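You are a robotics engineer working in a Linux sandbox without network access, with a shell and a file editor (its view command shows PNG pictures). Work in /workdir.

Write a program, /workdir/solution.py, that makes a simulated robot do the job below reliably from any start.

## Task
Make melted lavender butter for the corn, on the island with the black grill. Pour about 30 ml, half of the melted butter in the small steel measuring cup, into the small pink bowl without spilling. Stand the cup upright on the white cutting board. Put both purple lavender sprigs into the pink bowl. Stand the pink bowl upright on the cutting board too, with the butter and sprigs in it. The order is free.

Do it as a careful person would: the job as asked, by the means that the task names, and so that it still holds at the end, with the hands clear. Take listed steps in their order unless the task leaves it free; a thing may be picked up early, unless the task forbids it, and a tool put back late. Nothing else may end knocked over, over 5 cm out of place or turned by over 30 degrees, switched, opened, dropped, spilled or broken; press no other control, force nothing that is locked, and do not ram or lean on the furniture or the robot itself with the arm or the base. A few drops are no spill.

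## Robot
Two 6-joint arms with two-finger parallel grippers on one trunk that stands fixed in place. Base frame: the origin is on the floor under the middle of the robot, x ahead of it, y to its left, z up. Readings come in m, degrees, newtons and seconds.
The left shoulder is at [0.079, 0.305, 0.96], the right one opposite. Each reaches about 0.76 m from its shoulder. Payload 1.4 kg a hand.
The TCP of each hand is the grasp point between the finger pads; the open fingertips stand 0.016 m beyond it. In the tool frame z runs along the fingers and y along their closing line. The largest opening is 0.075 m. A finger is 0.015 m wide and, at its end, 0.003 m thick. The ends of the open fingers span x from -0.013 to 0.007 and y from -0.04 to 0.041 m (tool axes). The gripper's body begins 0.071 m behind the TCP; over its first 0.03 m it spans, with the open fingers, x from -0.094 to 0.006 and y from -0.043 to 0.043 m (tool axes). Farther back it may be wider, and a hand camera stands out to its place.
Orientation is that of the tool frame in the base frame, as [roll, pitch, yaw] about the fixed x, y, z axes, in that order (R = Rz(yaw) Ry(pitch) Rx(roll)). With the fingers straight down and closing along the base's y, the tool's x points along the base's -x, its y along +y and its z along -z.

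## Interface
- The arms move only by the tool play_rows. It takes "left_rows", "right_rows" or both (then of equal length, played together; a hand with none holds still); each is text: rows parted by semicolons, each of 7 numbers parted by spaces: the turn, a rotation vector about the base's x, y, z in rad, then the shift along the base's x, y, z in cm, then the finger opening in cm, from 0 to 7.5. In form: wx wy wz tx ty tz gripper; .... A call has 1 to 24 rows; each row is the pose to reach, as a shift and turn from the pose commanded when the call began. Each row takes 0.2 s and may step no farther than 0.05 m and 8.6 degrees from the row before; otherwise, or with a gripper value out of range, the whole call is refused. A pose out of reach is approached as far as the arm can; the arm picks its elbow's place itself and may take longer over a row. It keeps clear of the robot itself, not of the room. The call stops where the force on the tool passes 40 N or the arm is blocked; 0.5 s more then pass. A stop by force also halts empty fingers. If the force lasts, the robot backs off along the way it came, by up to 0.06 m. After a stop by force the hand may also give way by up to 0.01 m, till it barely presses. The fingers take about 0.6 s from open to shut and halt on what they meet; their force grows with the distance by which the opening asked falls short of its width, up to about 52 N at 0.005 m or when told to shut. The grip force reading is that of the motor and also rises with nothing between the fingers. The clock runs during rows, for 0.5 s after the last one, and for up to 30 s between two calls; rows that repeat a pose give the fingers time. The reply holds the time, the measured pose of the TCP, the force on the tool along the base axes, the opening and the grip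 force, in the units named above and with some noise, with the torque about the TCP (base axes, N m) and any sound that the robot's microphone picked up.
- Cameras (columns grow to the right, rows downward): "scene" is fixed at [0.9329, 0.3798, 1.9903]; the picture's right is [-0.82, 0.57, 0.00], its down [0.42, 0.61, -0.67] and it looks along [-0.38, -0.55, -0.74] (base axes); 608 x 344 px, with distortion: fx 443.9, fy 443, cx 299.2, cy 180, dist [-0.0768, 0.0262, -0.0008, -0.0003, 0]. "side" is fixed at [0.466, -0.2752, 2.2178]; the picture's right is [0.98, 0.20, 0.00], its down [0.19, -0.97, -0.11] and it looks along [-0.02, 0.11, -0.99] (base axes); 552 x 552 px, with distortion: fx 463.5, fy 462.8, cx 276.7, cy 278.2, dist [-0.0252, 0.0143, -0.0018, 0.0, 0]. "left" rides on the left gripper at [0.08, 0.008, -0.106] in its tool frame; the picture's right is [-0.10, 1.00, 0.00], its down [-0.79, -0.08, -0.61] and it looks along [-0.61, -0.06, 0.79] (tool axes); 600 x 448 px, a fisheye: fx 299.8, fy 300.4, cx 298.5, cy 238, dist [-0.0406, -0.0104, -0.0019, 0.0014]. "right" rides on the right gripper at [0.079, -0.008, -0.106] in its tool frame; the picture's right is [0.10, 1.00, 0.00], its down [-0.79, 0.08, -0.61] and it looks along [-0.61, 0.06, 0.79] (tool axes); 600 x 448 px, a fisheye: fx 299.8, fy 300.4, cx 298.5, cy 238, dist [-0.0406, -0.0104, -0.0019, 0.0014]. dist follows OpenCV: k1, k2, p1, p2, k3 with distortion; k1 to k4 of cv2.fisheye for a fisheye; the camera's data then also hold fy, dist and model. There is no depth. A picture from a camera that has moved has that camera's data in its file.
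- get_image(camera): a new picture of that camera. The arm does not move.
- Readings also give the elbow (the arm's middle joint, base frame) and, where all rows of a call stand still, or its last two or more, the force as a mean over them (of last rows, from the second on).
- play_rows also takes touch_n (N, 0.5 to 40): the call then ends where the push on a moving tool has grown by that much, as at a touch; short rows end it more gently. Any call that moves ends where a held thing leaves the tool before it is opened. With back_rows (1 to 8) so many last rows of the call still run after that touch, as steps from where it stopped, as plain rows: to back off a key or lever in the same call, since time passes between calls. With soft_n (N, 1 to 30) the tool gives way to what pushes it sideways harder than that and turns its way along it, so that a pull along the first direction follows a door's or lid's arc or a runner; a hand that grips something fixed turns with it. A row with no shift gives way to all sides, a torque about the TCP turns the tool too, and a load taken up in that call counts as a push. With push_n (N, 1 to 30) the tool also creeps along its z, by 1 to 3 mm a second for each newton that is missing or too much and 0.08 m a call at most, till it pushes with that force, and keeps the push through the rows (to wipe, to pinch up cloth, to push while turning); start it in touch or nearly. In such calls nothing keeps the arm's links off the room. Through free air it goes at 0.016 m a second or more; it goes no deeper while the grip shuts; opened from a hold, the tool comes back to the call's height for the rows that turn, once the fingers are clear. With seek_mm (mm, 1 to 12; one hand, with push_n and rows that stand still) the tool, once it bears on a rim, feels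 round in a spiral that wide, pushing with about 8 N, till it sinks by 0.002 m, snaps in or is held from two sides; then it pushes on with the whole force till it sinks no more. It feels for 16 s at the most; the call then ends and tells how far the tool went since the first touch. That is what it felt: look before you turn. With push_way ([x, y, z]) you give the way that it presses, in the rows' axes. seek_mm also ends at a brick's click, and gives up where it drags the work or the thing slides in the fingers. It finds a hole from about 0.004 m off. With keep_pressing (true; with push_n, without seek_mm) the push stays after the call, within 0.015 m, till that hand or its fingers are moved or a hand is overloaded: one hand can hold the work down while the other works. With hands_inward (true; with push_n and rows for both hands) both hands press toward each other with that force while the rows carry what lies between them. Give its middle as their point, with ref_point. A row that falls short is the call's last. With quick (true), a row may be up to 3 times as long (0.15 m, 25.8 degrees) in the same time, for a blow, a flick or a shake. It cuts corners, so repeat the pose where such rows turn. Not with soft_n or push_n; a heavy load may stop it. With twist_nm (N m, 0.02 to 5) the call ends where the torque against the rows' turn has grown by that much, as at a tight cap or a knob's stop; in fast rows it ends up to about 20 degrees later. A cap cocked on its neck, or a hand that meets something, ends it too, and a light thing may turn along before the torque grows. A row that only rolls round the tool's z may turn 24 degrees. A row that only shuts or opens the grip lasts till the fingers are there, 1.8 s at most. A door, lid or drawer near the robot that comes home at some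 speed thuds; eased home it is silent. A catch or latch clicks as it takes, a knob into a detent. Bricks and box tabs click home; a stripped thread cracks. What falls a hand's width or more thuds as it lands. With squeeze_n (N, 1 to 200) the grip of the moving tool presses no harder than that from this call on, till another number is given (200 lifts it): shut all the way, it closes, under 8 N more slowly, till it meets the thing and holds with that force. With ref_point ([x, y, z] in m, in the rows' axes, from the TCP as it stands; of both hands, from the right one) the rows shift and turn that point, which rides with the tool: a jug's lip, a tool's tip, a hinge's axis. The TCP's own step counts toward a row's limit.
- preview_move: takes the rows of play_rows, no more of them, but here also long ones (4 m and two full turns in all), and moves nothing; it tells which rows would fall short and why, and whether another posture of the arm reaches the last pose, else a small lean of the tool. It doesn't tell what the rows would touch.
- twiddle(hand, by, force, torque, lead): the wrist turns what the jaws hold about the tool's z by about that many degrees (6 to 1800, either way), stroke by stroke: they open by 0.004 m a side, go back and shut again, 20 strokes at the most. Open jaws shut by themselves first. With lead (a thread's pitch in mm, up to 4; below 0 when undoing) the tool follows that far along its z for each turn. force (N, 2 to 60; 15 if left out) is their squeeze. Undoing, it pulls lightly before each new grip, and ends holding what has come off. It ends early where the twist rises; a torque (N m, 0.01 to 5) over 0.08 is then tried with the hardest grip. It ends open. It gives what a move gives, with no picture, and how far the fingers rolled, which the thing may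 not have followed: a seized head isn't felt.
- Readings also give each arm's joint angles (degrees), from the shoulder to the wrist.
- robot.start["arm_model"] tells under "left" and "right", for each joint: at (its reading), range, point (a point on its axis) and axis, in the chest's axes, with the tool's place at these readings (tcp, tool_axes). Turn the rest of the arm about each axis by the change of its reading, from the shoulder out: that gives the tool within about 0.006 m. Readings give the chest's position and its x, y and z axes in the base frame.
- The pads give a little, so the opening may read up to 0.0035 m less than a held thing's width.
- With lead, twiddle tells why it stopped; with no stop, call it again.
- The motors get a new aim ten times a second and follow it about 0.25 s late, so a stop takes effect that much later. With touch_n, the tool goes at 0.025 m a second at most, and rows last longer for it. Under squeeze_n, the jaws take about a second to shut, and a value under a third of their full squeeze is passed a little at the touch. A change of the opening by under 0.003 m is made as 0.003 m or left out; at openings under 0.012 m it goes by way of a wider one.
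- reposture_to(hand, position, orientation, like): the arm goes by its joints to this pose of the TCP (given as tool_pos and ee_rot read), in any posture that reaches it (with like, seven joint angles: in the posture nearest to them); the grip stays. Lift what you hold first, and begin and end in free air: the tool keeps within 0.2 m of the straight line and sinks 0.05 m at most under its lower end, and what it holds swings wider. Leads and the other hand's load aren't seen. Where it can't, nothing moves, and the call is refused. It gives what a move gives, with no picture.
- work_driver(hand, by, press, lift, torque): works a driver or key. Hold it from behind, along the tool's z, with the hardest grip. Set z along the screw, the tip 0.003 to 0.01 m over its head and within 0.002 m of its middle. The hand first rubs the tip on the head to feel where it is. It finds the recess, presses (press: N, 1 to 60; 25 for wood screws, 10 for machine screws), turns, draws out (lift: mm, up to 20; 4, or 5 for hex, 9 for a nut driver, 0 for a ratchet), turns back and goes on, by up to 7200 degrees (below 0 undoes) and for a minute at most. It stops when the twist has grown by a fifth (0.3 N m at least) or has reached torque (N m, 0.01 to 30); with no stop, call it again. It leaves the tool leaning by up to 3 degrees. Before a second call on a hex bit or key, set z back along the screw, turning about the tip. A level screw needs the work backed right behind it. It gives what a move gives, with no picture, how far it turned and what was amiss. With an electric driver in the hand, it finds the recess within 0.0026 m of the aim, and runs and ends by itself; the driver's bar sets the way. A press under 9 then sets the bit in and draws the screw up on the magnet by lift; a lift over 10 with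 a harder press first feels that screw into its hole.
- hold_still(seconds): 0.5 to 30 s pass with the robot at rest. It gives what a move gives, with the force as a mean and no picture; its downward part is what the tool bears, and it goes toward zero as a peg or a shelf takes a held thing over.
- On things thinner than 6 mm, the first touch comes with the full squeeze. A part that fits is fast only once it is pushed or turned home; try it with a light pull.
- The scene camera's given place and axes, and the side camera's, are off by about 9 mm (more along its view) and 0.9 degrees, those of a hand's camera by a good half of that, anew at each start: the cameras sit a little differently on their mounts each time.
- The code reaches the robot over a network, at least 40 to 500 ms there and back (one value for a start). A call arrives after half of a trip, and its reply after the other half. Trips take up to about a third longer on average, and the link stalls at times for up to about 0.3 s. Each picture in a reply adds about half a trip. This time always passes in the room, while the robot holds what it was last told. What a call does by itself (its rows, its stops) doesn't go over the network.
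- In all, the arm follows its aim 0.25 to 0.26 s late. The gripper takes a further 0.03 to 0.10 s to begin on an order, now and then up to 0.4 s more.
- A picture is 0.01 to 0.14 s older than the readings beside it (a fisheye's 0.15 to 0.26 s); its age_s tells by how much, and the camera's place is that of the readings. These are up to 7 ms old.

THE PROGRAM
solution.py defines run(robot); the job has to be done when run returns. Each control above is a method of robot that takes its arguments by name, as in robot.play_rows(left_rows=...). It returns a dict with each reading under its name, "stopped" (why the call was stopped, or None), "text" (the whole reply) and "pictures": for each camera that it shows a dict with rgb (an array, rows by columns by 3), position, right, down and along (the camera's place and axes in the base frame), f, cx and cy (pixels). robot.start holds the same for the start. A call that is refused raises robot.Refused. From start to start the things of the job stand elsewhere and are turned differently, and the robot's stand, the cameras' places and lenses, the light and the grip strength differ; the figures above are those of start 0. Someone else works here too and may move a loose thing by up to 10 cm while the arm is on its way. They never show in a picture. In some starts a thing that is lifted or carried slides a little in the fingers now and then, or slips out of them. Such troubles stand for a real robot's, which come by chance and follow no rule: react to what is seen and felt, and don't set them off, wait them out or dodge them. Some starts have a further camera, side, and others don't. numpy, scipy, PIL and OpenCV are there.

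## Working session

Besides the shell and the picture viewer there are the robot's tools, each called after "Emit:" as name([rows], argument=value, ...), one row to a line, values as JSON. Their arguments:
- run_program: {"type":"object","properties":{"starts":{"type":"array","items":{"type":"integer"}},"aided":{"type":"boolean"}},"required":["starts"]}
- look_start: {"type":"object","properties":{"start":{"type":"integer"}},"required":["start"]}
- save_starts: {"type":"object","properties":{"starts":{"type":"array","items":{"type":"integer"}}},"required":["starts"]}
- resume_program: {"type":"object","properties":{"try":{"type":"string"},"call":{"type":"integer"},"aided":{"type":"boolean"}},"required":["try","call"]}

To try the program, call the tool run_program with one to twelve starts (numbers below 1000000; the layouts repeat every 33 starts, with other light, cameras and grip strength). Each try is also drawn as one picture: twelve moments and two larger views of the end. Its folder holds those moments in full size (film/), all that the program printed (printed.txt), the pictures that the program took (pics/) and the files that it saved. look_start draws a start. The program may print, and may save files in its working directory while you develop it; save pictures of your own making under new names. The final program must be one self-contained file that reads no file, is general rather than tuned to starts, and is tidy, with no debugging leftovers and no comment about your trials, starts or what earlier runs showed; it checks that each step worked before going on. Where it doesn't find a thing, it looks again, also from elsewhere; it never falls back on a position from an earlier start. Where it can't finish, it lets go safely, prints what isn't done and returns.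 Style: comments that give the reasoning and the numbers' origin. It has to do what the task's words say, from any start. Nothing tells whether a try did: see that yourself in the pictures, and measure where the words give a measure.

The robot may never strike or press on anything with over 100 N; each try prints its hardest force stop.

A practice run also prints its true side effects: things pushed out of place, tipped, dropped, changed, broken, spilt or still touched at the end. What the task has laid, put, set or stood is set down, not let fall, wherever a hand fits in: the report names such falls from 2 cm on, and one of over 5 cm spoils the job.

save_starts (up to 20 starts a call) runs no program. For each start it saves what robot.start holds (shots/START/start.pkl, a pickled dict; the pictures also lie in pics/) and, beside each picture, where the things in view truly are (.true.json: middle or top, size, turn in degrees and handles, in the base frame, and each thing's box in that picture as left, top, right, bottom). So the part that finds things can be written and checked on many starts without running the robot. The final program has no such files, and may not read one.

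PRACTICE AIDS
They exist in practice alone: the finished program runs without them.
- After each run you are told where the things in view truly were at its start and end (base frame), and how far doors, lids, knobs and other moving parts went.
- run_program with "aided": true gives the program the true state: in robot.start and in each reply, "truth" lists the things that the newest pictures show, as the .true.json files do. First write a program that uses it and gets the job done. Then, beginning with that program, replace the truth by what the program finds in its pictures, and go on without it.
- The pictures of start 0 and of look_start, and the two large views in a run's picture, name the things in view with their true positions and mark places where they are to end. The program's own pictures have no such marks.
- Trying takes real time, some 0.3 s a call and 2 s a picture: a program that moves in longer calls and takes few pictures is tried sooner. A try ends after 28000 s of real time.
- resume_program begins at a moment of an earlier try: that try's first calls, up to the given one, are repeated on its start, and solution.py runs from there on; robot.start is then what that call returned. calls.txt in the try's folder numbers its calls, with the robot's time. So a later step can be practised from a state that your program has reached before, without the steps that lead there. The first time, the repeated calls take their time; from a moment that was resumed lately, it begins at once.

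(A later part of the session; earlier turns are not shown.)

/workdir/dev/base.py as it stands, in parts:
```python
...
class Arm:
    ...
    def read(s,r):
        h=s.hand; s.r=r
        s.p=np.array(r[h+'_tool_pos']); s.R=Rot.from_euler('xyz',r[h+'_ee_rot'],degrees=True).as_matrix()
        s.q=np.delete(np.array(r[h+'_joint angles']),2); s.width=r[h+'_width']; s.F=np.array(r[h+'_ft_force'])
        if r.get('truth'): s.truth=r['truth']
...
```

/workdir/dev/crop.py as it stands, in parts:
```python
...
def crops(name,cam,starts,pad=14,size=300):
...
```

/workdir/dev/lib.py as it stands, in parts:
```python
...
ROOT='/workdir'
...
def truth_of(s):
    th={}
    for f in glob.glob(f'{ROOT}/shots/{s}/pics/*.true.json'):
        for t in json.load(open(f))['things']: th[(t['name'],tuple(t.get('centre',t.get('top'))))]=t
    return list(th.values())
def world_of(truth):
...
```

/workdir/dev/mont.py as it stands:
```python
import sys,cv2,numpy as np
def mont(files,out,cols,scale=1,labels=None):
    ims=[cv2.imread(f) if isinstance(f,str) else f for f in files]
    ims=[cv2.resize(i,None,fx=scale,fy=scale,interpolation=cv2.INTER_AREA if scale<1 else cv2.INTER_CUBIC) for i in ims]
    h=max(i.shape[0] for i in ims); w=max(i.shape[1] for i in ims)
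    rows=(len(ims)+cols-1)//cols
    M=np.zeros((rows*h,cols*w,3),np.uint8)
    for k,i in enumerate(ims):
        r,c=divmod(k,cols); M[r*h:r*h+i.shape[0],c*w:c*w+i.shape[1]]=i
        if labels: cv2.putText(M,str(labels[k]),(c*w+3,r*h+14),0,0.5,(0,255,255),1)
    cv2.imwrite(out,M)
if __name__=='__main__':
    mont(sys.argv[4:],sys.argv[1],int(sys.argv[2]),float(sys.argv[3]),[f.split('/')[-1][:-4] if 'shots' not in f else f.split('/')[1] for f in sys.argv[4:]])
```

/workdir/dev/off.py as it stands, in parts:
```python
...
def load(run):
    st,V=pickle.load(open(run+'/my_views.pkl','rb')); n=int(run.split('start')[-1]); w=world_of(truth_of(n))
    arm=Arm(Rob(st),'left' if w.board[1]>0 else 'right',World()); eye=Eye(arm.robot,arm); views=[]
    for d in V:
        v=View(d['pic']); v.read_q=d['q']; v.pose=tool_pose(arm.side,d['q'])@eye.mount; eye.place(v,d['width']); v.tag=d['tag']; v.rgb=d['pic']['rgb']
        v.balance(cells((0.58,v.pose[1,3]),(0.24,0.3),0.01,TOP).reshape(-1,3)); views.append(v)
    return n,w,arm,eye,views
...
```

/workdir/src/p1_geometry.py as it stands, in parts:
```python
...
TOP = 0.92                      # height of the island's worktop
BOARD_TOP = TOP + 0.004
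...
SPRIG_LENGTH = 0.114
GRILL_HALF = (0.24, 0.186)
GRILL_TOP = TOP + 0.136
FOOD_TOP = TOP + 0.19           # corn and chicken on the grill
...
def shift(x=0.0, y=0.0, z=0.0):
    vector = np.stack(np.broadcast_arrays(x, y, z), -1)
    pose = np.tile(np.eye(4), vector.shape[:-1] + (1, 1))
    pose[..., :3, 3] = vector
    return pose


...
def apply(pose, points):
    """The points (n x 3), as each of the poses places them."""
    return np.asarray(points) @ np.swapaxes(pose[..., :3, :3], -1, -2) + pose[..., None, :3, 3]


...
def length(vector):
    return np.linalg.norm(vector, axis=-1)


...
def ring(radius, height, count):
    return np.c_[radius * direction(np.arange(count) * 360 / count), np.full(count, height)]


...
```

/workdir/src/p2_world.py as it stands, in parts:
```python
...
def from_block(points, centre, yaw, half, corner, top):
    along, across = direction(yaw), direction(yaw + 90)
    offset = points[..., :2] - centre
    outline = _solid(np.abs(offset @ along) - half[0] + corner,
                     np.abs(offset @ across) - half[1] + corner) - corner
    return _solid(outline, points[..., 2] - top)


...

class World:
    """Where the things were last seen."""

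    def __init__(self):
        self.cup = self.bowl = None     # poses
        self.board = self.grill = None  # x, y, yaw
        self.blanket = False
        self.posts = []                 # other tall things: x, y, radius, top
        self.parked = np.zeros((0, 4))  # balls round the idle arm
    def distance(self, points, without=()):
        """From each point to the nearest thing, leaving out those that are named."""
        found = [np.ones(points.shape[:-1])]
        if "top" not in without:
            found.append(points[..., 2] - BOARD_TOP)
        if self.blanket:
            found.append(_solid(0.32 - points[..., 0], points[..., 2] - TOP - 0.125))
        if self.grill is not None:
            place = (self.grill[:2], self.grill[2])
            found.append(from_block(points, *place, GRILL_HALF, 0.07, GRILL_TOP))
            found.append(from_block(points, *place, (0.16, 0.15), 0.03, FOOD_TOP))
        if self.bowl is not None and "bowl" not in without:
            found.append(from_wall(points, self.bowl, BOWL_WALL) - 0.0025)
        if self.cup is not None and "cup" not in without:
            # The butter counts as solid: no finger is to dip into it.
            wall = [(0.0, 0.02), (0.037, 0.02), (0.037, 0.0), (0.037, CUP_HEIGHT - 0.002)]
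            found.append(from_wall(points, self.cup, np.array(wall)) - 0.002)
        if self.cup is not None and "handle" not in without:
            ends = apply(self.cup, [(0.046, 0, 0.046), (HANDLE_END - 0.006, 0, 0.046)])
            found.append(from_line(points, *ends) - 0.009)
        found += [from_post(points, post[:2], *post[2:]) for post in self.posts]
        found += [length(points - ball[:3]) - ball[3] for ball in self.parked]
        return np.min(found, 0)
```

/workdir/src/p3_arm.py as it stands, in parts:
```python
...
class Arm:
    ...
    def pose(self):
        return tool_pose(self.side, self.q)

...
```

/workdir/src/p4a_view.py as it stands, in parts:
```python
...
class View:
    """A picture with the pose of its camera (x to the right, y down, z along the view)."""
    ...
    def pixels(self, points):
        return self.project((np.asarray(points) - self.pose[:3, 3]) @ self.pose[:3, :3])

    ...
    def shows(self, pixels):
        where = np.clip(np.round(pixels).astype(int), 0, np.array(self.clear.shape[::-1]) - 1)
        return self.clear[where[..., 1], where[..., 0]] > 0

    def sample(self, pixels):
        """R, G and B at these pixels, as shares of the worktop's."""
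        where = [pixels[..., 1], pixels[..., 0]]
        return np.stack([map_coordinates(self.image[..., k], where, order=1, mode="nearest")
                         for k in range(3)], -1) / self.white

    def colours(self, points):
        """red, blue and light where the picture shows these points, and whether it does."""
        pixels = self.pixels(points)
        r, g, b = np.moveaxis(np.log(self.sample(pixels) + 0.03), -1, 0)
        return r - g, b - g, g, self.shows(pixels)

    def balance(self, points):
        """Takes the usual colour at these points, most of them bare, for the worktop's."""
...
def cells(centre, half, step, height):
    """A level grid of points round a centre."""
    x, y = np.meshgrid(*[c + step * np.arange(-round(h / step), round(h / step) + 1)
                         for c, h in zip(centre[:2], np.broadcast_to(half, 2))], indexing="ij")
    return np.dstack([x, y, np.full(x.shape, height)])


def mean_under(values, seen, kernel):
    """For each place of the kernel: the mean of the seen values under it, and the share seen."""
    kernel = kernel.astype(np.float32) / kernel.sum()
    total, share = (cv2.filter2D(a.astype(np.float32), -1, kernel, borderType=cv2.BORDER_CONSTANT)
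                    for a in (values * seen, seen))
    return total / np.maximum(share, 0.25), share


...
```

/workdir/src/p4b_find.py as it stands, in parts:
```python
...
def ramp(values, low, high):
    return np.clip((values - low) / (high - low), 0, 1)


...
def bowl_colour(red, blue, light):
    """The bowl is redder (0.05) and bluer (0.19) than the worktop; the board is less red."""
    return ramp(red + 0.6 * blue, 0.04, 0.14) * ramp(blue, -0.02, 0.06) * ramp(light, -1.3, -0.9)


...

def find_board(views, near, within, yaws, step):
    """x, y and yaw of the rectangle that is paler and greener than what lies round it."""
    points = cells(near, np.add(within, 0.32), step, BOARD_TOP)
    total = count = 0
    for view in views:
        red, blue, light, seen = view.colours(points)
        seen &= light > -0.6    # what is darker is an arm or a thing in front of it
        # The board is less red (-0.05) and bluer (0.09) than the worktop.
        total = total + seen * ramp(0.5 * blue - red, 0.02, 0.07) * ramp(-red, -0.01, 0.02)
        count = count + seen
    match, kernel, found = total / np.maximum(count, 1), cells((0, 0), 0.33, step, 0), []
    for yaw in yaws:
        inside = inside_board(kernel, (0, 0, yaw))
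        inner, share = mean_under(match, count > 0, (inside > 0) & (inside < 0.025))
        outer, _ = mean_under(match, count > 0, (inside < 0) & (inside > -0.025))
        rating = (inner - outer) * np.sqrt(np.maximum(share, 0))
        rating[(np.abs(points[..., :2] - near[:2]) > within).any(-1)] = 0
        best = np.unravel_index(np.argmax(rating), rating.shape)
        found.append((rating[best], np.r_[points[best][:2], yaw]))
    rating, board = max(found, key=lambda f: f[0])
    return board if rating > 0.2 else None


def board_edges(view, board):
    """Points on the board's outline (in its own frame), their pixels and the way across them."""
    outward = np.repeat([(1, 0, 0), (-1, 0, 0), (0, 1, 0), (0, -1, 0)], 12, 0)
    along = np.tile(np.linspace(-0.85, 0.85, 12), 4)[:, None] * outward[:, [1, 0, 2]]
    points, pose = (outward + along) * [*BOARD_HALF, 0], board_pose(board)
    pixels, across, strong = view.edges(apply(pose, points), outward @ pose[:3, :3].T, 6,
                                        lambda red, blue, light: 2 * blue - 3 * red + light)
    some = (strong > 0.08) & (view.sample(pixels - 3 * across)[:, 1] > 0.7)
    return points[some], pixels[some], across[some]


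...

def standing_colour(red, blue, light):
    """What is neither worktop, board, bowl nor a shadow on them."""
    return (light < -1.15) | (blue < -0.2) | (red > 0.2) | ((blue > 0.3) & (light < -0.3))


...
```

View /tmp/a.png

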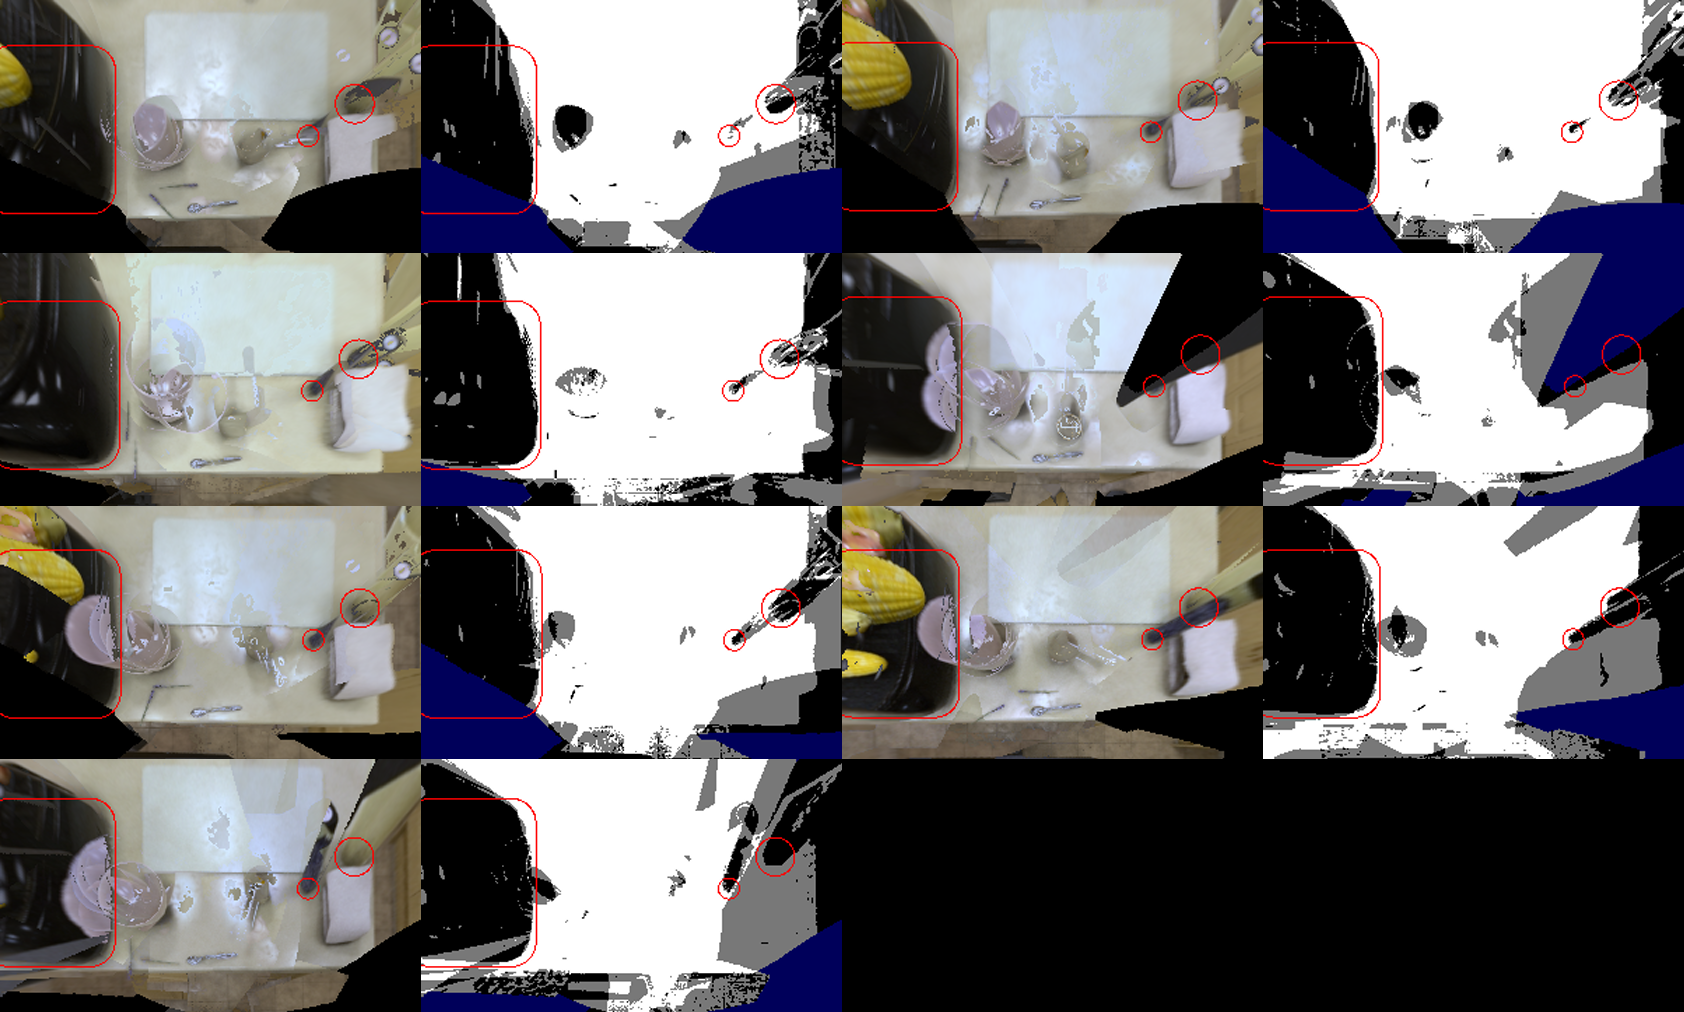

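```bash
cd /workdir/dev && cat > /tmp/v3.py <<'E'
import sys; sys.path.insert(0,'/workdir/dev')
from lib import *
from mont import mont
A=pickle.load(open('/tmp/cal.pkl','rb'))
ims=[];crops=[]
for n,(w,side,off,mount,views,b,c) in A.items():
    S=[v for v in views if v.tag=='survey']
    sh=(b-w.bowl[:2,3]) if n!=31 else (c-w.cup[:2,3])
    for p in w.posts:
        best=None
        for v in views:
            pts=np.array([(p[0]+sh[0],p[1]+sh[1],TOP+z) for z in (0,0.06,0.12)]); px=v.pixels(pts)
            if v.shows(px).all():
                d=length(px[0]-px[2])
                if best is None or d>best[0]: best=(d,v,px)
        if best:
            d,v,px=best; I=np.pad(v.rgb[...,::-1],((60,60),(60,60),(0,0))); x,y=np.round(px[1]).astype(int)+60; crops.append(I[y-60:y+60,x-60:x+60].copy())
            pts=np.array([(p[0]+sh[0],p[1]+sh[1],TOP+z) for z in np.arange(0.005,0.125,0.015)]); r,bl,l,s=v.colours(pts); print(n,np.round(r,2),np.round(bl,2),np.round(l,1))
mont(crops,'/tmp/a.png',7,2)
E
python3 /tmp/v3.py
```

```text
0 [0.04 0.03 0.03 0.02 0.02 0.01 0.09 0.06] [ 0.07  0.17  0.08  0.12  0.31 -0.25 -0.28 -0.25] [-0.4 -1.2 -1.4 -1.3 -1.4 -0.9 -2.1 -2.1]
0 [0.07 0.06 0.05 0.05 0.05 0.05 0.05 0.05] [-0.34 -0.32 -0.29 -0.29 -0.28 -0.3  -0.29 -0.28] [-0.5 -0.3 -0.2 -0.2 -0.2 -0.2 -0.2 -0.2]
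12 [ 0.01  0.03  0.02 -0.    0.03  0.03  0.05  0.05] [ 0.15  0.2   0.18  0.17  0.23 -0.22 -0.59 -0.12] [-1.1 -1.2 -1.3 -0.9 -1.1 -1.1 -1.5 -1.8]
12 [0.05 0.03 0.03 0.03 0.03 0.03 0.03 0.03] [-0.33 -0.31 -0.29 -0.25 -0.26 -0.27 -0.28 -0.29] [-0.6 -0.3 -0.2 -0.1 -0.1 -0.1 -0.1 -0.1]
16 [-0.02 -0.   -0.01  0.01 -0.02 -0.02 -0.02  0.05] [ 0.19  0.23  0.23  0.22  0.18 -0.26 -0.36 -0.13] [-1.  -1.  -1.  -1.1 -0.7 -0.7 -0.4 -1.7]
16 [0.05 0.04 0.04 0.04 0.04 0.04 0.04 0.02] [-0.34 -0.3  -0.3  -0.28 -0.27 -0.29 -0.29 -0.24] [-0.4 -0.1 -0.1 -0.1 -0.1 -0.1 -0.1 -0. ]
21 [0.04 0.01 0.01 0.02 0.1  0.06 0.09 0.07] [ 0.3   0.21  0.28  0.25  0.24 -0.2  -0.24 -0.18] [-1.3 -0.9 -1.3 -1.2 -1.6 -0.9 -2.  -2. ]
21 [0.03 0.03 0.03 0.04 0.04 0.04 0.04 0.04] [-0.28 -0.25 -0.26 -0.25 -0.24 -0.26 -0.25 -0.36] [-0.3 -0.1 -0.1 -0.1 -0.1 -0.1 -0.1 -0.2]
31 [0.05 0.01 0.   0.03 0.01 0.01 0.08 0.05] [ 0.34  0.32  0.27  0.27  0.29 -0.29 -0.73 -0.11] [-1.5 -1.3 -1.2 -1.3 -1.1 -0.6 -1.8 -1.9]
31 [0.03 0.04 0.01 0.1  0.13 0.06 0.   0.01] [-0.01 -0.24 -0.41 -0.99 -0.45 -0.29 -0.2  -0.24] [-0.7 -0.7 -0.4 -1.7 -1.8 -1.4 -0.1  0. ]
7 [0.01 0.06 0.06 0.03 0.01 0.04 0.02 0.05] [ 0.24  0.29  0.37  0.35  0.22  0.08 -0.17 -0.01] [-1.1 -1.4 -1.4 -1.3 -1.4 -1.6 -2.  -1.9]
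7 [0.05 0.03 0.03 0.02 0.03 0.03 0.02 0.07] [-0.3  -0.25 -0.25 -0.22 -0.22 -0.22 -0.18 -0.06] [-0.5 -0.3 -0.2 -0.1 -0.1 -0.1 -0.1 -1.6]
```

View /tmp/a.png

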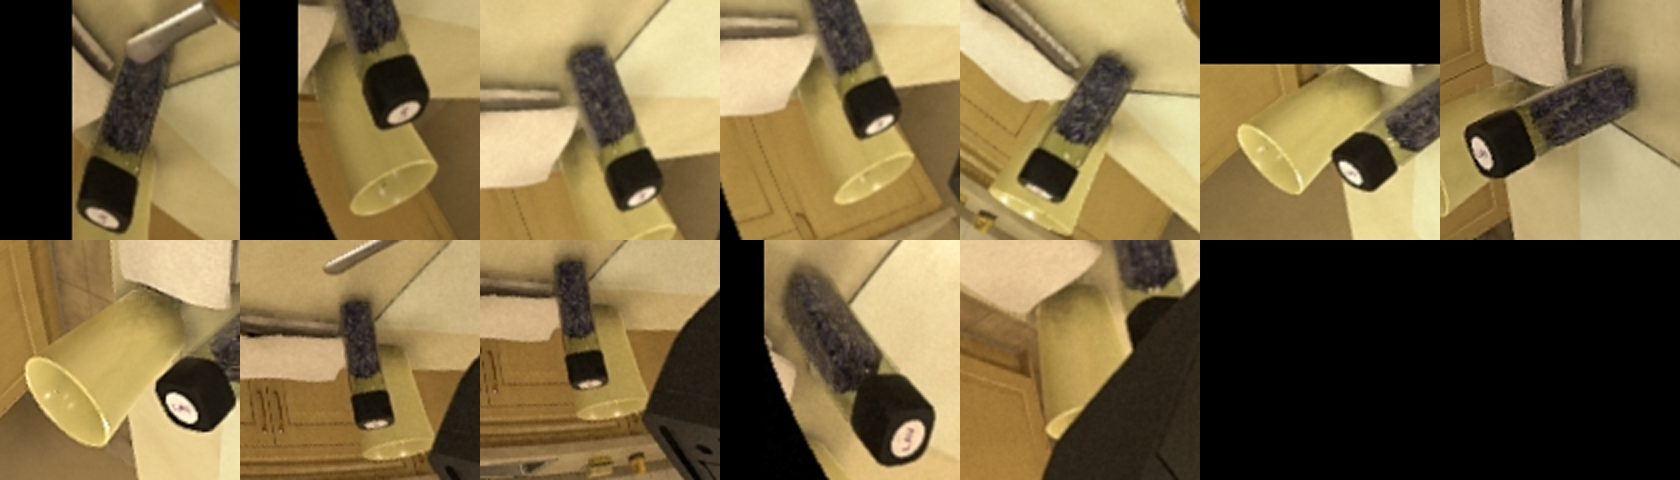

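```bash
cd /workdir && python3 - <<'E'
import re
p='src/p4b_find.py'; s=open(p).read()
a=s.index('def find_board('); b=s.index('def board_edges(')
s=s[:a]+'''def best_outline(match, seen, points, within, yaws, inside):
    """x, y and yaw of the outline in which match, a map of the points, best ends; or None.

    inside(points, place) tells how far points lie inside the outline.
    """
    near, step = points[..., :2].mean((0, 1)), points[1, 0, 0] - points[0, 0, 0]
    kernel, found = cells((0, 0), 0.33, step, TOP), []
    for yaw in yaws:
        depth = inside(kernel, np.array([0, 0, yaw]))
        inner, share = mean_under(match, seen, (depth > 0) & (depth < 0.025))
        outer, _ = mean_under(match, seen, (depth < 0) & (depth > -0.025))
        rating = (inner - outer) * np.sqrt(np.maximum(share, 0))
        rating[(np.abs(points[..., :2] - near) > within).any(-1)] = 0
        best = np.unravel_index(np.argmax(rating), rating.shape)
        found.append((rating[best], np.r_[points[best][:2], yaw]))
    rating, place = max(found, key=lambda f: f[0])
    return place if rating > 0.15 else None


def find_board(views, near, within, yaws, step):
    """The rectangle that is paler and greener than what lies round it."""
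    points = cells(near, np.add(within, 0.32), step, BOARD_TOP)
    total = count = 0
    for view in views:
        red, blue, light, seen = view.colours(points)
        seen &= light > -0.6    # what is darker is an arm or a thing in front of it
        # The board is less red (-0.05) and bluer (0.09) than the worktop.
        total = total + seen * ramp(0.5 * blue - red, 0.02, 0.07) * ramp(-red, -0.01, 0.02)
        count = count + seen
    return best_outline(total / np.maximum(count, 1), count > 0, points, within, yaws, inside_board)


def find_grill(views, near, within, yaws, step):
    """The patch over which all views show black, or the food on it, from foot to top."""
    points = cells(near, np.add(within, 0.32), step, TOP)
    solid, known = np.ones(points.shape[:2]), False
    for view in views:
        for height in (0.02, 0.06, 0.11):
            red, blue, light, seen = view.colours(points + [0, 0, height])
            # The grill's light is about -1.8; shadows on the worktop stay above -1.
            match = np.max([ramp(-light, 0.8, 1.3), ramp(red, 0.2, 0.3), ramp(-blue, 0.6, 0.8),
                            ramp(light, 0.5, 0.6)], 0)
            solid, known = np.where(seen, np.minimum(solid, match), solid), known | seen
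    return best_outline(solid, known, points, within, yaws, inside_grill)


def purple_colour(red, blue, light):
    """Lavender is as blue as the bowl or more so, but far darker."""
    return ramp(blue, 0.04, 0.14) * ramp(-light, 0.55, 0.85)


def black_colour(red, blue, light):
    return ramp(-light, 1.1, 1.6)


def mug_colour(red, blue, light):
    """The mug is a pale yellow (blue -0.28); the wooden cupboards are redder and darker."""
    return ramp(-blue, 0.14, 0.22) * ramp(blue, -0.5, -0.4) * ramp(-red, -0.11, -0.07)


# The other things that are tall enough to be in the way: the radius to keep off, and the
# colours that they show at some heights. Both are 0.125 m high.
JAR = (0.032, ((purple_colour, 0.008, (0.01, 0.025, 0.04, 0.055)), (black_colour, 0.012, (0.1,))))
MUG = (0.065, ((mug_colour, 0.025, (0.02, 0.05, 0.08, 0.11)),))


def find_post(views, near, within, look):
    """x, y, radius and top of an upright thing with that look, or None."""
    points, rating = cells(near, within, 0.008, TOP), 1
    for colour, radius, heights in look[1]:
        samples = points[:, :, None] + np.concatenate([ring(radius, z, 4) for z in heights])
        total = count = 0
        for view in views:
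            *colours, seen = view.colours(samples)
            total, count = total + (seen * colour(*colours)).mean(-1), count + seen.mean(-1)
        rating = rating * total / (count + 0.3)
    best = np.unravel_index(np.argmax(rating), rating.shape)
    print(round(rating[best],2),end=' ')
    return np.r_[points[best][:2], look[0], TOP + 0.125] if rating[best] > 0.2 else None


'''+s[b:]
a=s.index('def standing_colour(')
s=s[:a].rstrip()+'\n'
open(p,'w').write(s)
p='src/p2_world.py'; s=open(p).read()
s=s.replace('''class World:''','''def inside_grill(points, grill):
    return -from_block(points, grill[:2], grill[2], GRILL_HALF, GRILL_CORNER, np.inf)


class World:''').replace("GRILL_HALF, 0.07, GRILL_TOP","GRILL_HALF, GRILL_CORNER, GRILL_TOP")
open(p,'w').write(s)
p='src/p1_geometry.py'; s=open(p).read()
s=s.replace("GRILL_TOP = ","GRILL_CORNER = 0.08             # radius of its corners\nGRILL_TOP = ")
open(p,'w').write(s)
E
cat > /tmp/v4.py <<'E'
import sys; sys.path.insert(0,'/workdir/dev')
from lib import *
from mont import mont
A=pickle.load(open('/tmp/cal.pkl','rb'))
for n,(w,side,off,mount,views,b,c) in A.items():
    S=[v for v in views if v.tag=='survey']; t0=time.time()
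    sh=(b-w.bowl[:2,3]) if n!=31 else (c-w.cup[:2,3])
    g=find_grill(S,w.grill[:2]+0.02,0.08,np.arange(-6,6.1,1),0.004)
    print(n,None if g is None else np.round((g-w.grill-np.r_[sh,0])*[1000,1000,1]),f'{time.time()-t0:.1f}s',end=' ')
    for look,p in zip((JAR,MUG),w.posts):
        f=find_post(S,w.board[:2]+[-0.1,0],(0.28,0.45),look); print(None if f is None else np.round(1000*(f[:2]-p[:2]-sh)),end=' ')
    print(f'{time.time()-t0:.1f}s')
for n in range(40):
    w=world_of(truth_of(n)); st=pickle.load(open(f'{ROOT}/shots/{n}/start.pkl','rb')); V=[View(st['pictures'][k]) for k in ('scene','side') if k in st['pictures']]
    for v in V: v.balance(cells((0.65,0),(0.33,0.8),0.02,TOP).reshape(-1,3))
    t0=time.time(); out=[]
    for VV in ([V[0]],V):
        g=find_grill(VV,w.bowl[:2,3],0.45,np.arange(-90,90,10),0.01); out.append(None if g is None else np.round((g-w.grill)*[1000,1000,1]))
    print(n,len(V),out,f'{time.time()-t0:.1f}s')
E
python3 /tmp/v4.py
```

```text
0 [-19.  24.   6.] 1.4s 0.8 [12. -9.] 0.85 [ 57. -44.] 2.4s
12 [-13.  25.   6.] 1.7s 0.86 [10. -8.] 0.83 [ 39. -59.] 2.6s
16 [11. -1. -6.] 1.3s 0.74 [ 2. -6.] 0.84 [ 39. -49.] 2.3s
2 [-2. 59.  0.] 1.4s 0.02 None 0.6 [-230.  719.] 2.4s
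21 None 1.6s 0.78 [-9. -3.] 0.81 [ 20. -46.] 2.9s
31 [14. 53. -5.] 1.9s 0.65 [5. 4.] 0.76 [ 42. -23.] 2.7s
7 [15. 87. -6.] 1.9s 0.75 [-6.  6.] 0.71 [-25.   3.] 2.9s
0 2 [array([-48., -20.,  10.]), array([ -8.,  10., -10.])] 1.5s
1 2 [array([ 2., -0.,  0.]), array([ 2., 20.,  0.])] 1.5s
2 2 [array([22.,  0.,  0.]), array([12., 20.,  0.])] 1.6s
3 2 [array([-18.,  10.,   0.]), array([-8., 10.,  0.])] 1.7s
4 2 [array([-8.,  0.,  0.]), array([ -8., -10.,   0.])] 1.6s
5 2 [array([61., 21.,  0.]), array([ 1., 21.,  0.])] 1.8s
6 2 [array([22., 10.,  0.]), array([ 42.,  60., -90.])] 1.8s
7 2 [array([30., -3.,  0.]), array([20.,  7.,  0.])] 1.7s
8 2 [array([ 22., -10.,   0.]), array([22., 10.,  0.])] 1.9s
9 2 [array([-18.,  -4.,   0.]), array([-18.,  36.,   0.])] 2.0s
10 2 [array([  2., -10.,   0.]), array([12., 20.,  0.])] 1.9s
11 2 [array([ 30., -12.,   0.]), array([ 0., 28.,  0.])] 2.3s
12 2 [array([-18.,  10.,  10.]), array([-18., -10.,  10.])] 1.9s
13 2 [array([11., 17.,  0.]), array([11., -3., 10.])] 2.6s
14 2 [array([-6., 35.,  0.]), array([ 4., 35.,  0.])] 1.9s
15 2 [array([ 12., -10.,   0.]), array([12., 10.,  0.])] 1.7s
16 2 [array([-8., -0.,  0.]), array([12., 10.,  0.])] 2.1s
17 2 [array([  2., -10.,   0.]), array([ 2., 20.,  0.])] 1.7s
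18 2 [array([-8., 20.,  0.]), array([-8., 20.,  0.])] 1.7s
19 2 [array([-6., 33.,  0.]), array([-6., 33.,  0.])] 1.6s
20 2 [array([-28.,  50., -90.]), array([12.,  0.,  0.])] 1.7s
21 2 [array([-15.,  13.,   0.]), array([-15.,  13.,   0.])] 2.0s
22 2 [array([-18.,  40.,   0.]), array([-28.,  80., -90.])] 1.6s
23 2 [array([  2., -20.,   0.]), array([ 2., 20.,  0.])] 1.6s
24 2 [array([-18.,  40.,   0.]), array([ -8.,  10., -10.])] 1.6s
25 2 [array([ 2., 10.,  0.]), array([-8., 20.,  0.])] 1.6s
26 2 [array([ -8., -10.,   0.]), array([-8., 10.,  0.])] 1.6s
27 2 [array([-18.,   0.,   0.]), array([-8., 10.,  0.])] 2.2s
28 2 [array([-28.,   0.,   0.]), array([-8.,  0.,  0.])] 2.0s
29 2 [array([-8., 30.,  0.]), array([ 2., 20.,  0.])] 1.6s
30 2 [array([-18., -20.,  10.]), array([ 2., 10.,  0.])] 1.6s
31 2 [array([ 21., -62.,  10.]), array([11., 18., 10.])] 1.6s
32 2 [array([-58.,  40., -90.]), array([12., 10.,  0.])] 1.7s
33 2 [array([-8., 10.,  0.]), array([-8., 20.,  0.])] 1.5s
34 2 [array([ 32., -50., -10.]), array([32., 10.,  0.])] 1.6s
35 2 [array([  2., -10., -10.]), array([ 12., -20., -10.])] 1.6s
36 2 [array([32., 10.,  0.]), array([ 2., 10.,  0.])] 1.6s
37 2 [array([-8., 30.,  0.]), array([-8., 30.,  0.])] 1.6s
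38 2 [array([21.,  1.,  0.]), array([-9., 11., 10.])] 1.6s
39 2 [array([  2.,  20., -10.]), array([-8., 20.,  0.])] 1.6s
```

```bash
cd /workdir && python3 - <<'E'
p='src/p4b_find.py'; s=open(p).read()
a=s.index('def find_grill('); b=s.index('def purple_colour(')
s=s[:a]+'''def find_grill(views, near, within, yaws, step, heights):
    """The patch over which the views show black, or the food on it, at all these heights."""
    points = cells(near, np.add(within, 0.32), step, TOP)
    total = count = 0
    for view in views:
        red, blue, light, seen = view.colours(np.array([points + [0, 0, z] for z in heights]))
        # The grill's light is about -1.8; shadows on the worktop stay above -1.
        match = np.max([ramp(-light, 0.8, 1.3), ramp(red, 0.2, 0.3), ramp(-blue, 0.6, 0.8)], 0)
        seen &= bowl_colour(red, blue, light) < 0.5
        total = total + np.where(seen, match, 1).min(0) * seen.any(0)
        count = count + seen.any(0)
    return best_outline(total / np.maximum(count, 1), count > 0, points, within, yaws, inside_grill)


'''+s[b:]
s=s.replace("MUG = (0.065, ((mug_colour, 0.025, (0.02, 0.05, 0.08, 0.11)),))","MUG = (0.065, ((mug_colour, 0.028, (0.0, 0.02)), (mug_colour, 0.038, (0.1, 0.12))))")
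open(p,'w').write(s)
E
sed -i 's/np.arange(-6,6.1,1),0.004)/np.arange(-6,6.1,1),0.004,[0.002])/; s/np.arange(-90,90,10),0.01)/np.arange(-90,90,10),0.01,[0.02,0.11])/; s/for n in range(40)/for n in range(0,40,1)/' /tmp/v4.py; python3 /tmp/v4.py | cut -c1-150
```

```text
0 [-23.  12.   2.] 1.3s 0.8 [12. -9.] 0.61 [ 25. -20.] 2.2s
12 [-1. 13.  4.] 1.1s 0.86 [10. -8.] 0.61 [ 39. -27.] 2.0s
16 [ 7. 15.  3.] 1.1s 0.74 [ 2. -6.] 0.61 [ 23. -25.] 2.0s
2 [10. 15.  2.] 1.1s 0.02 None 0.2 None 2.1s
21 [16. 14.  4.] 1.7s 0.78 [-9. -3.] 0.68 [  4. -22.] 3.3s
31 [ 6. 13.  3.] 1.7s 0.65 [5. 4.] 0.55 [ 34. -31.] 3.2s
7 [ 7. 15.  4.] 1.6s 0.75 [-6.  6.] 0.27 [-17.   3.] 2.8s
0 2 [array([-48., -20.,  10.]), array([ 2., 10.,  0.])] 2.3s
1 2 [array([ 2., -0.,  0.]), array([ 2., -0.,  0.])] 1.6s
2 2 [array([12.,  0.,  0.]), array([12., 10.,  0.])] 1.7s
3 2 [array([-18.,  20.,   0.]), array([ 2., 10.,  0.])] 1.6s
4 2 [array([ 2., 10.,  0.]), array([2., 0., 0.])] 1.6s
5 2 [array([61., 21.,  0.]), array([ 1., 21.,  0.])] 1.6s
6 2 [array([22., 10.,  0.]), array([-8., 10.,  0.])] 2.1s
7 2 [array([30., -3.,  0.]), array([20.,  7.,  0.])] 1.8s
8 2 [array([ 22., -10.,   0.]), array([12.,  0.,  0.])] 2.2s
9 2 [array([-18.,   6.,   0.]), array([-18.,  26.,  10.])] 1.7s
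10 2 [array([  2., -10.,   0.]), array([12., 20.,  0.])] 1.8s
11 2 [array([ 30., -12.,   0.]), array([ 20.,  -2., -10.])] 2.2s
12 2 [array([-18.,  10.,  10.]), array([-18., -10.,   0.])] 2.1s
13 2 [array([11.,  7.,  0.]), array([11.,  7.,  0.])] 1.6s
14 2 [array([-6., 45.,  0.]), array([ 4.,  5., 10.])] 1.6s
15 2 [array([ 12., -10.,   0.]), array([12., 10.,  0.])] 1.5s
16 2 [array([-28.,  -0.,   0.]), array([12., 10.,  0.])] 1.7s
17 2 [array([  2., -10.,   0.]), array([ 2., 10., 10.])] 1.5s
18 2 [array([-8., 20.,  0.]), array([-8., 10.,  0.])] 1.5s
19 2 [array([-6., 43.,  0.]), array([-6., 43.,  0.])] 2.0s
20 2 [array([-18.,  50., -90.]), array([12.,  0.,  0.])] 2.1s
21 2 [array([-15.,  13.,   0.]), array([-15.,  13.,   0.])] 1.6s
22 2 [array([-18.,  40.,   0.]), array([ 22.,  10., -10.])] 1.7s
23 2 [array([  2., -20.,   0.]), array([  2., -20.,   0.])] 1.6s
24 2 [array([-18.,  20.,   0.]), array([ -8.,  10., -10.])] 1.8s
25 2 [array([-8., 10.,  0.]), array([-8., 10.,  0.])] 1.7s
26 2 [array([ -8., -10.,   0.]), array([-8.,  0.,  0.])] 1.6s
27 2 [array([-18.,   0.,   0.]), array([-8., 10.,  0.])] 1.7s
28 2 [array([-28.,   0.,   0.]), array([-8.,  0.,  0.])] 1.5s
29 2 [array([-8., 20.,  0.]), array([ 2., 20.,  0.])] 1.7s
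30 2 [array([-28., -10.,   0.]), array([ 2., 10.,  0.])] 1.6s
31 2 [array([ 21., -62.,  10.]), array([ -9.,   8., -10.])] 1.7s
32 2 [array([-68.,  40., -90.]), array([12., -0.,  0.])] 1.6s
33 2 [array([-8., 10.,  0.]), array([-8., 20.,  0.])] 1.7s
34 2 [array([  42., -100.,   10.]), array([  42., -100.,   10.])] 2.5s
35 2 [array([ -8., -10., -10.]), array([  2., -10., -10.])] 1.6s
36 2 [array([42., 10.,  0.]), array([ 2., 10.,  0.])] 1.6s
37 2 [array([-8., 30.,  0.]), array([-8., 20.,  0.])] 1.8s
38 2 [array([21.,  1.,  0.]), array([11.,  1.,  0.])] 1.6s
39 2 [array([  2.,  20., -10.]), array([-8., 10.,  0.])] 1.6s
```

```bash
cd /workdir && cat > /tmp/v5.py <<'E'
import sys; sys.path.insert(0,'/workdir/dev')
from lib import *
from mont import mont
A=pickle.load(open('/tmp/cal.pkl','rb'))
ims=[]
step=0.002
for z in (0.0,0.03,0.06,0.09,0.115,0.13):
    P=cells((-0.05,-0.15),(0.25,0.12),step,TOP+z); free=0;cnt=0
    for n,(w,side,off,mount,views,b,c) in A.items():
        sh=(b-w.bowl[:2,3]) if n!=31 else (c-w.cup[:2,3])
        for v in views:
            r,bl,l,seen=v.colours(P+np.r_[w.grill[:2]+sh,0]); free=free+seen*(l>-0.85)*(r<0.22)*(bl>-0.6); cnt=cnt+seen
    f=np.sqrt(free/np.maximum(cnt,1)); I=np.dstack([f*255]*3).astype(np.uint8)
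    g=from_block(P,np.zeros(2),0,GRILL_HALF,0.08,9); I[np.abs(g)<step/2]=(0,0,255)
    ims.append(I[::-1,::-1])
# from above
tot=0
P=cells((0,0),(0.3,0.25),step,TOP+0.125)
for n in (1,4,17,23):
    w=world_of(truth_of(n)); st=pickle.load(open(f'{ROOT}/shots/{n}/start.pkl','rb')); v=View(st['pictures']['side']); v.balance(cells((0.65,0),(0.33,0.8),0.02,TOP).reshape(-1,3))
    I=np.clip(v.sample(v.pixels(P+np.r_[w.grill[:2],0]))[...,::-1]**0.6*200,0,255).astype(np.uint8)
    g=from_block(P,np.zeros(2),0,GRILL_HALF,0.08,9); I[np.abs(g)<step/2]=(0,0,255); ims.append(I[::-1,::-1])
mont(ims[:6],'/tmp/a1.png',6,2); mont(ims[6:],'/tmp/a2.png',4,1.4); mont(['/tmp/a1.png','/tmp/a2.png'],'/tmp/a.png',1,1)
E
python3 /tmp/v5.py
```

```text
(no output)
```

View /tmp/a.png

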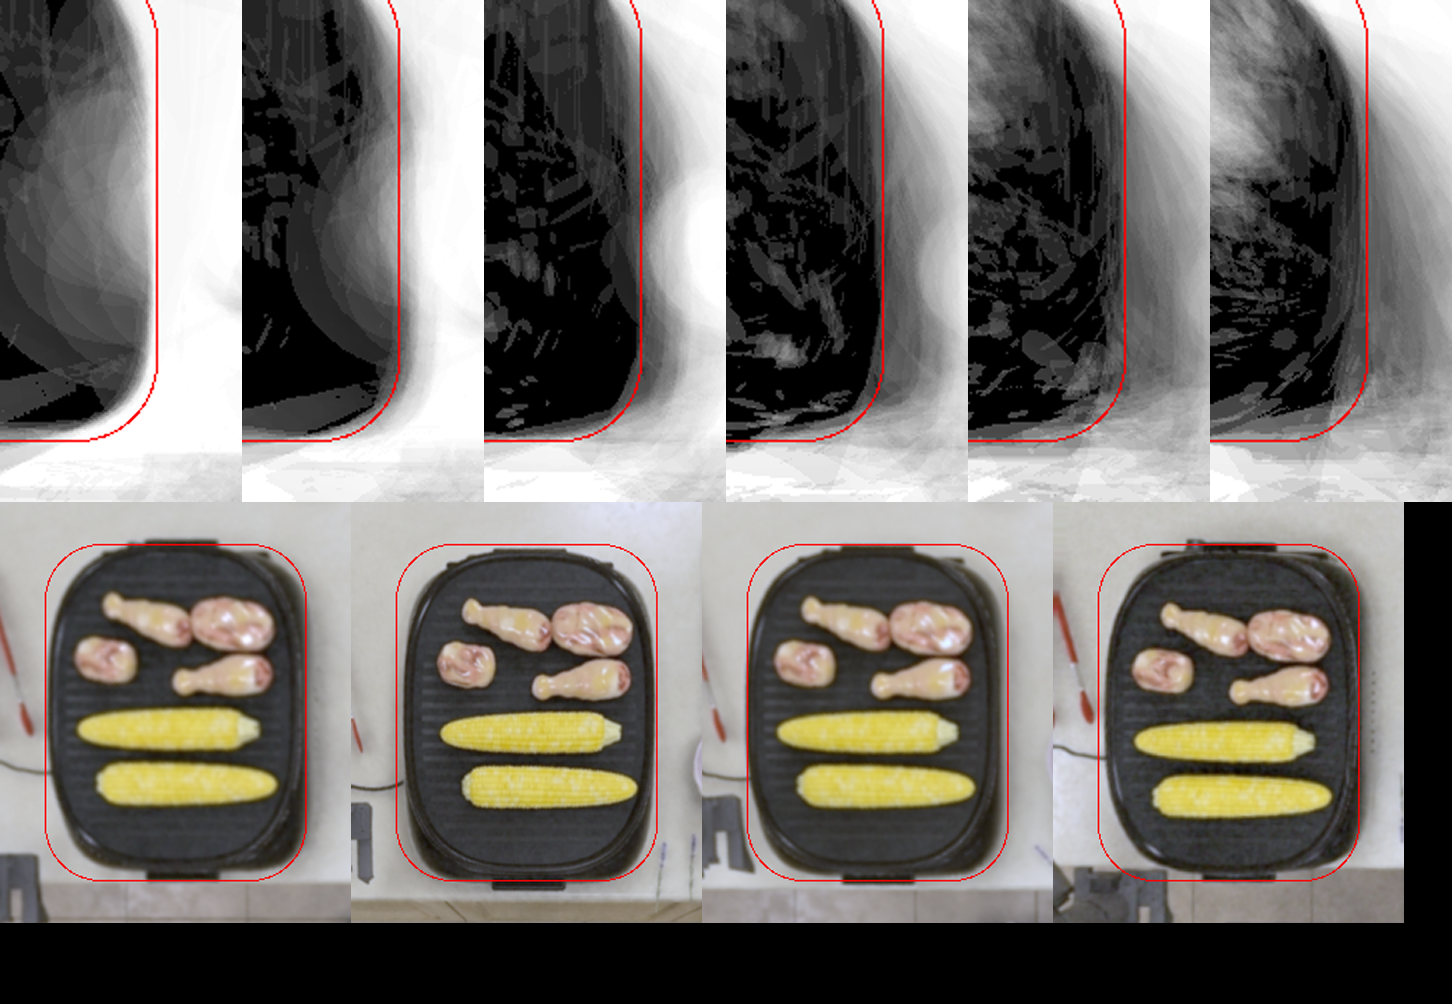

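```bash
cd /workdir && python3 - <<'E'
p='src/p1_geometry.py'; s=open(p).read()
s=s.replace("GRILL_HALF = (0.24, 0.186)","GRILL_HALF = (0.232, 0.176)     # at its foot; higher up it bulges by 0.01")
s=s.replace("GRILL_CORNER = 0.08 ","GRILL_CORNER = 0.075")
open(p,'w').write(s)
p='src/p2_world.py'; s=open(p).read()
s=s.replace("GRILL_HALF, GRILL_CORNER, GRILL_TOP))","GRILL_HALF, GRILL_CORNER, GRILL_TOP - 0.01) - 0.01)")
open(p,'w').write(s)
E
cat > /tmp/v6.py <<'E'
import sys; sys.path.insert(0,'/workdir/dev')
from lib import *
from mont import mont
A=pickle.load(open('/tmp/cal.pkl','rb'))
ims=[]
step=0.0007
for n,(w,side,off,mount,views,b,c) in A.items():
    sh=(b-w.bowl[:2,3]) if n!=31 else (c-w.cup[:2,3])
    for s in w.sprigs:
        P=cells((0,0),(0.075,0.02),step,0).transpose(1,0,2); Q=apply(shift(*sh)@s,P.reshape(-1,3)).reshape(P.shape)
        vs=sorted([v for v in views if v.shows(v.pixels(Q)).mean()>0.95],key=lambda v:length(v.pose[:3,3]-s[:3,3]))
        if not vs: continue
        v=vs[0]; r,bl,l,seen=v.colours(Q)
        ims.append(np.clip(v.sample(v.pixels(Q))[...,::-1]*190,0,255).astype(np.uint8))
        g=lambda a,k: np.dstack([np.clip(128+a*k,0,255).astype(np.uint8)]*3)
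        ims+=[g(r,800),g(bl,250),g(l,128)]
mont(ims,'/tmp/a.png',8,1)
E
python3 /tmp/v6.py
```

```text
(no output)
```

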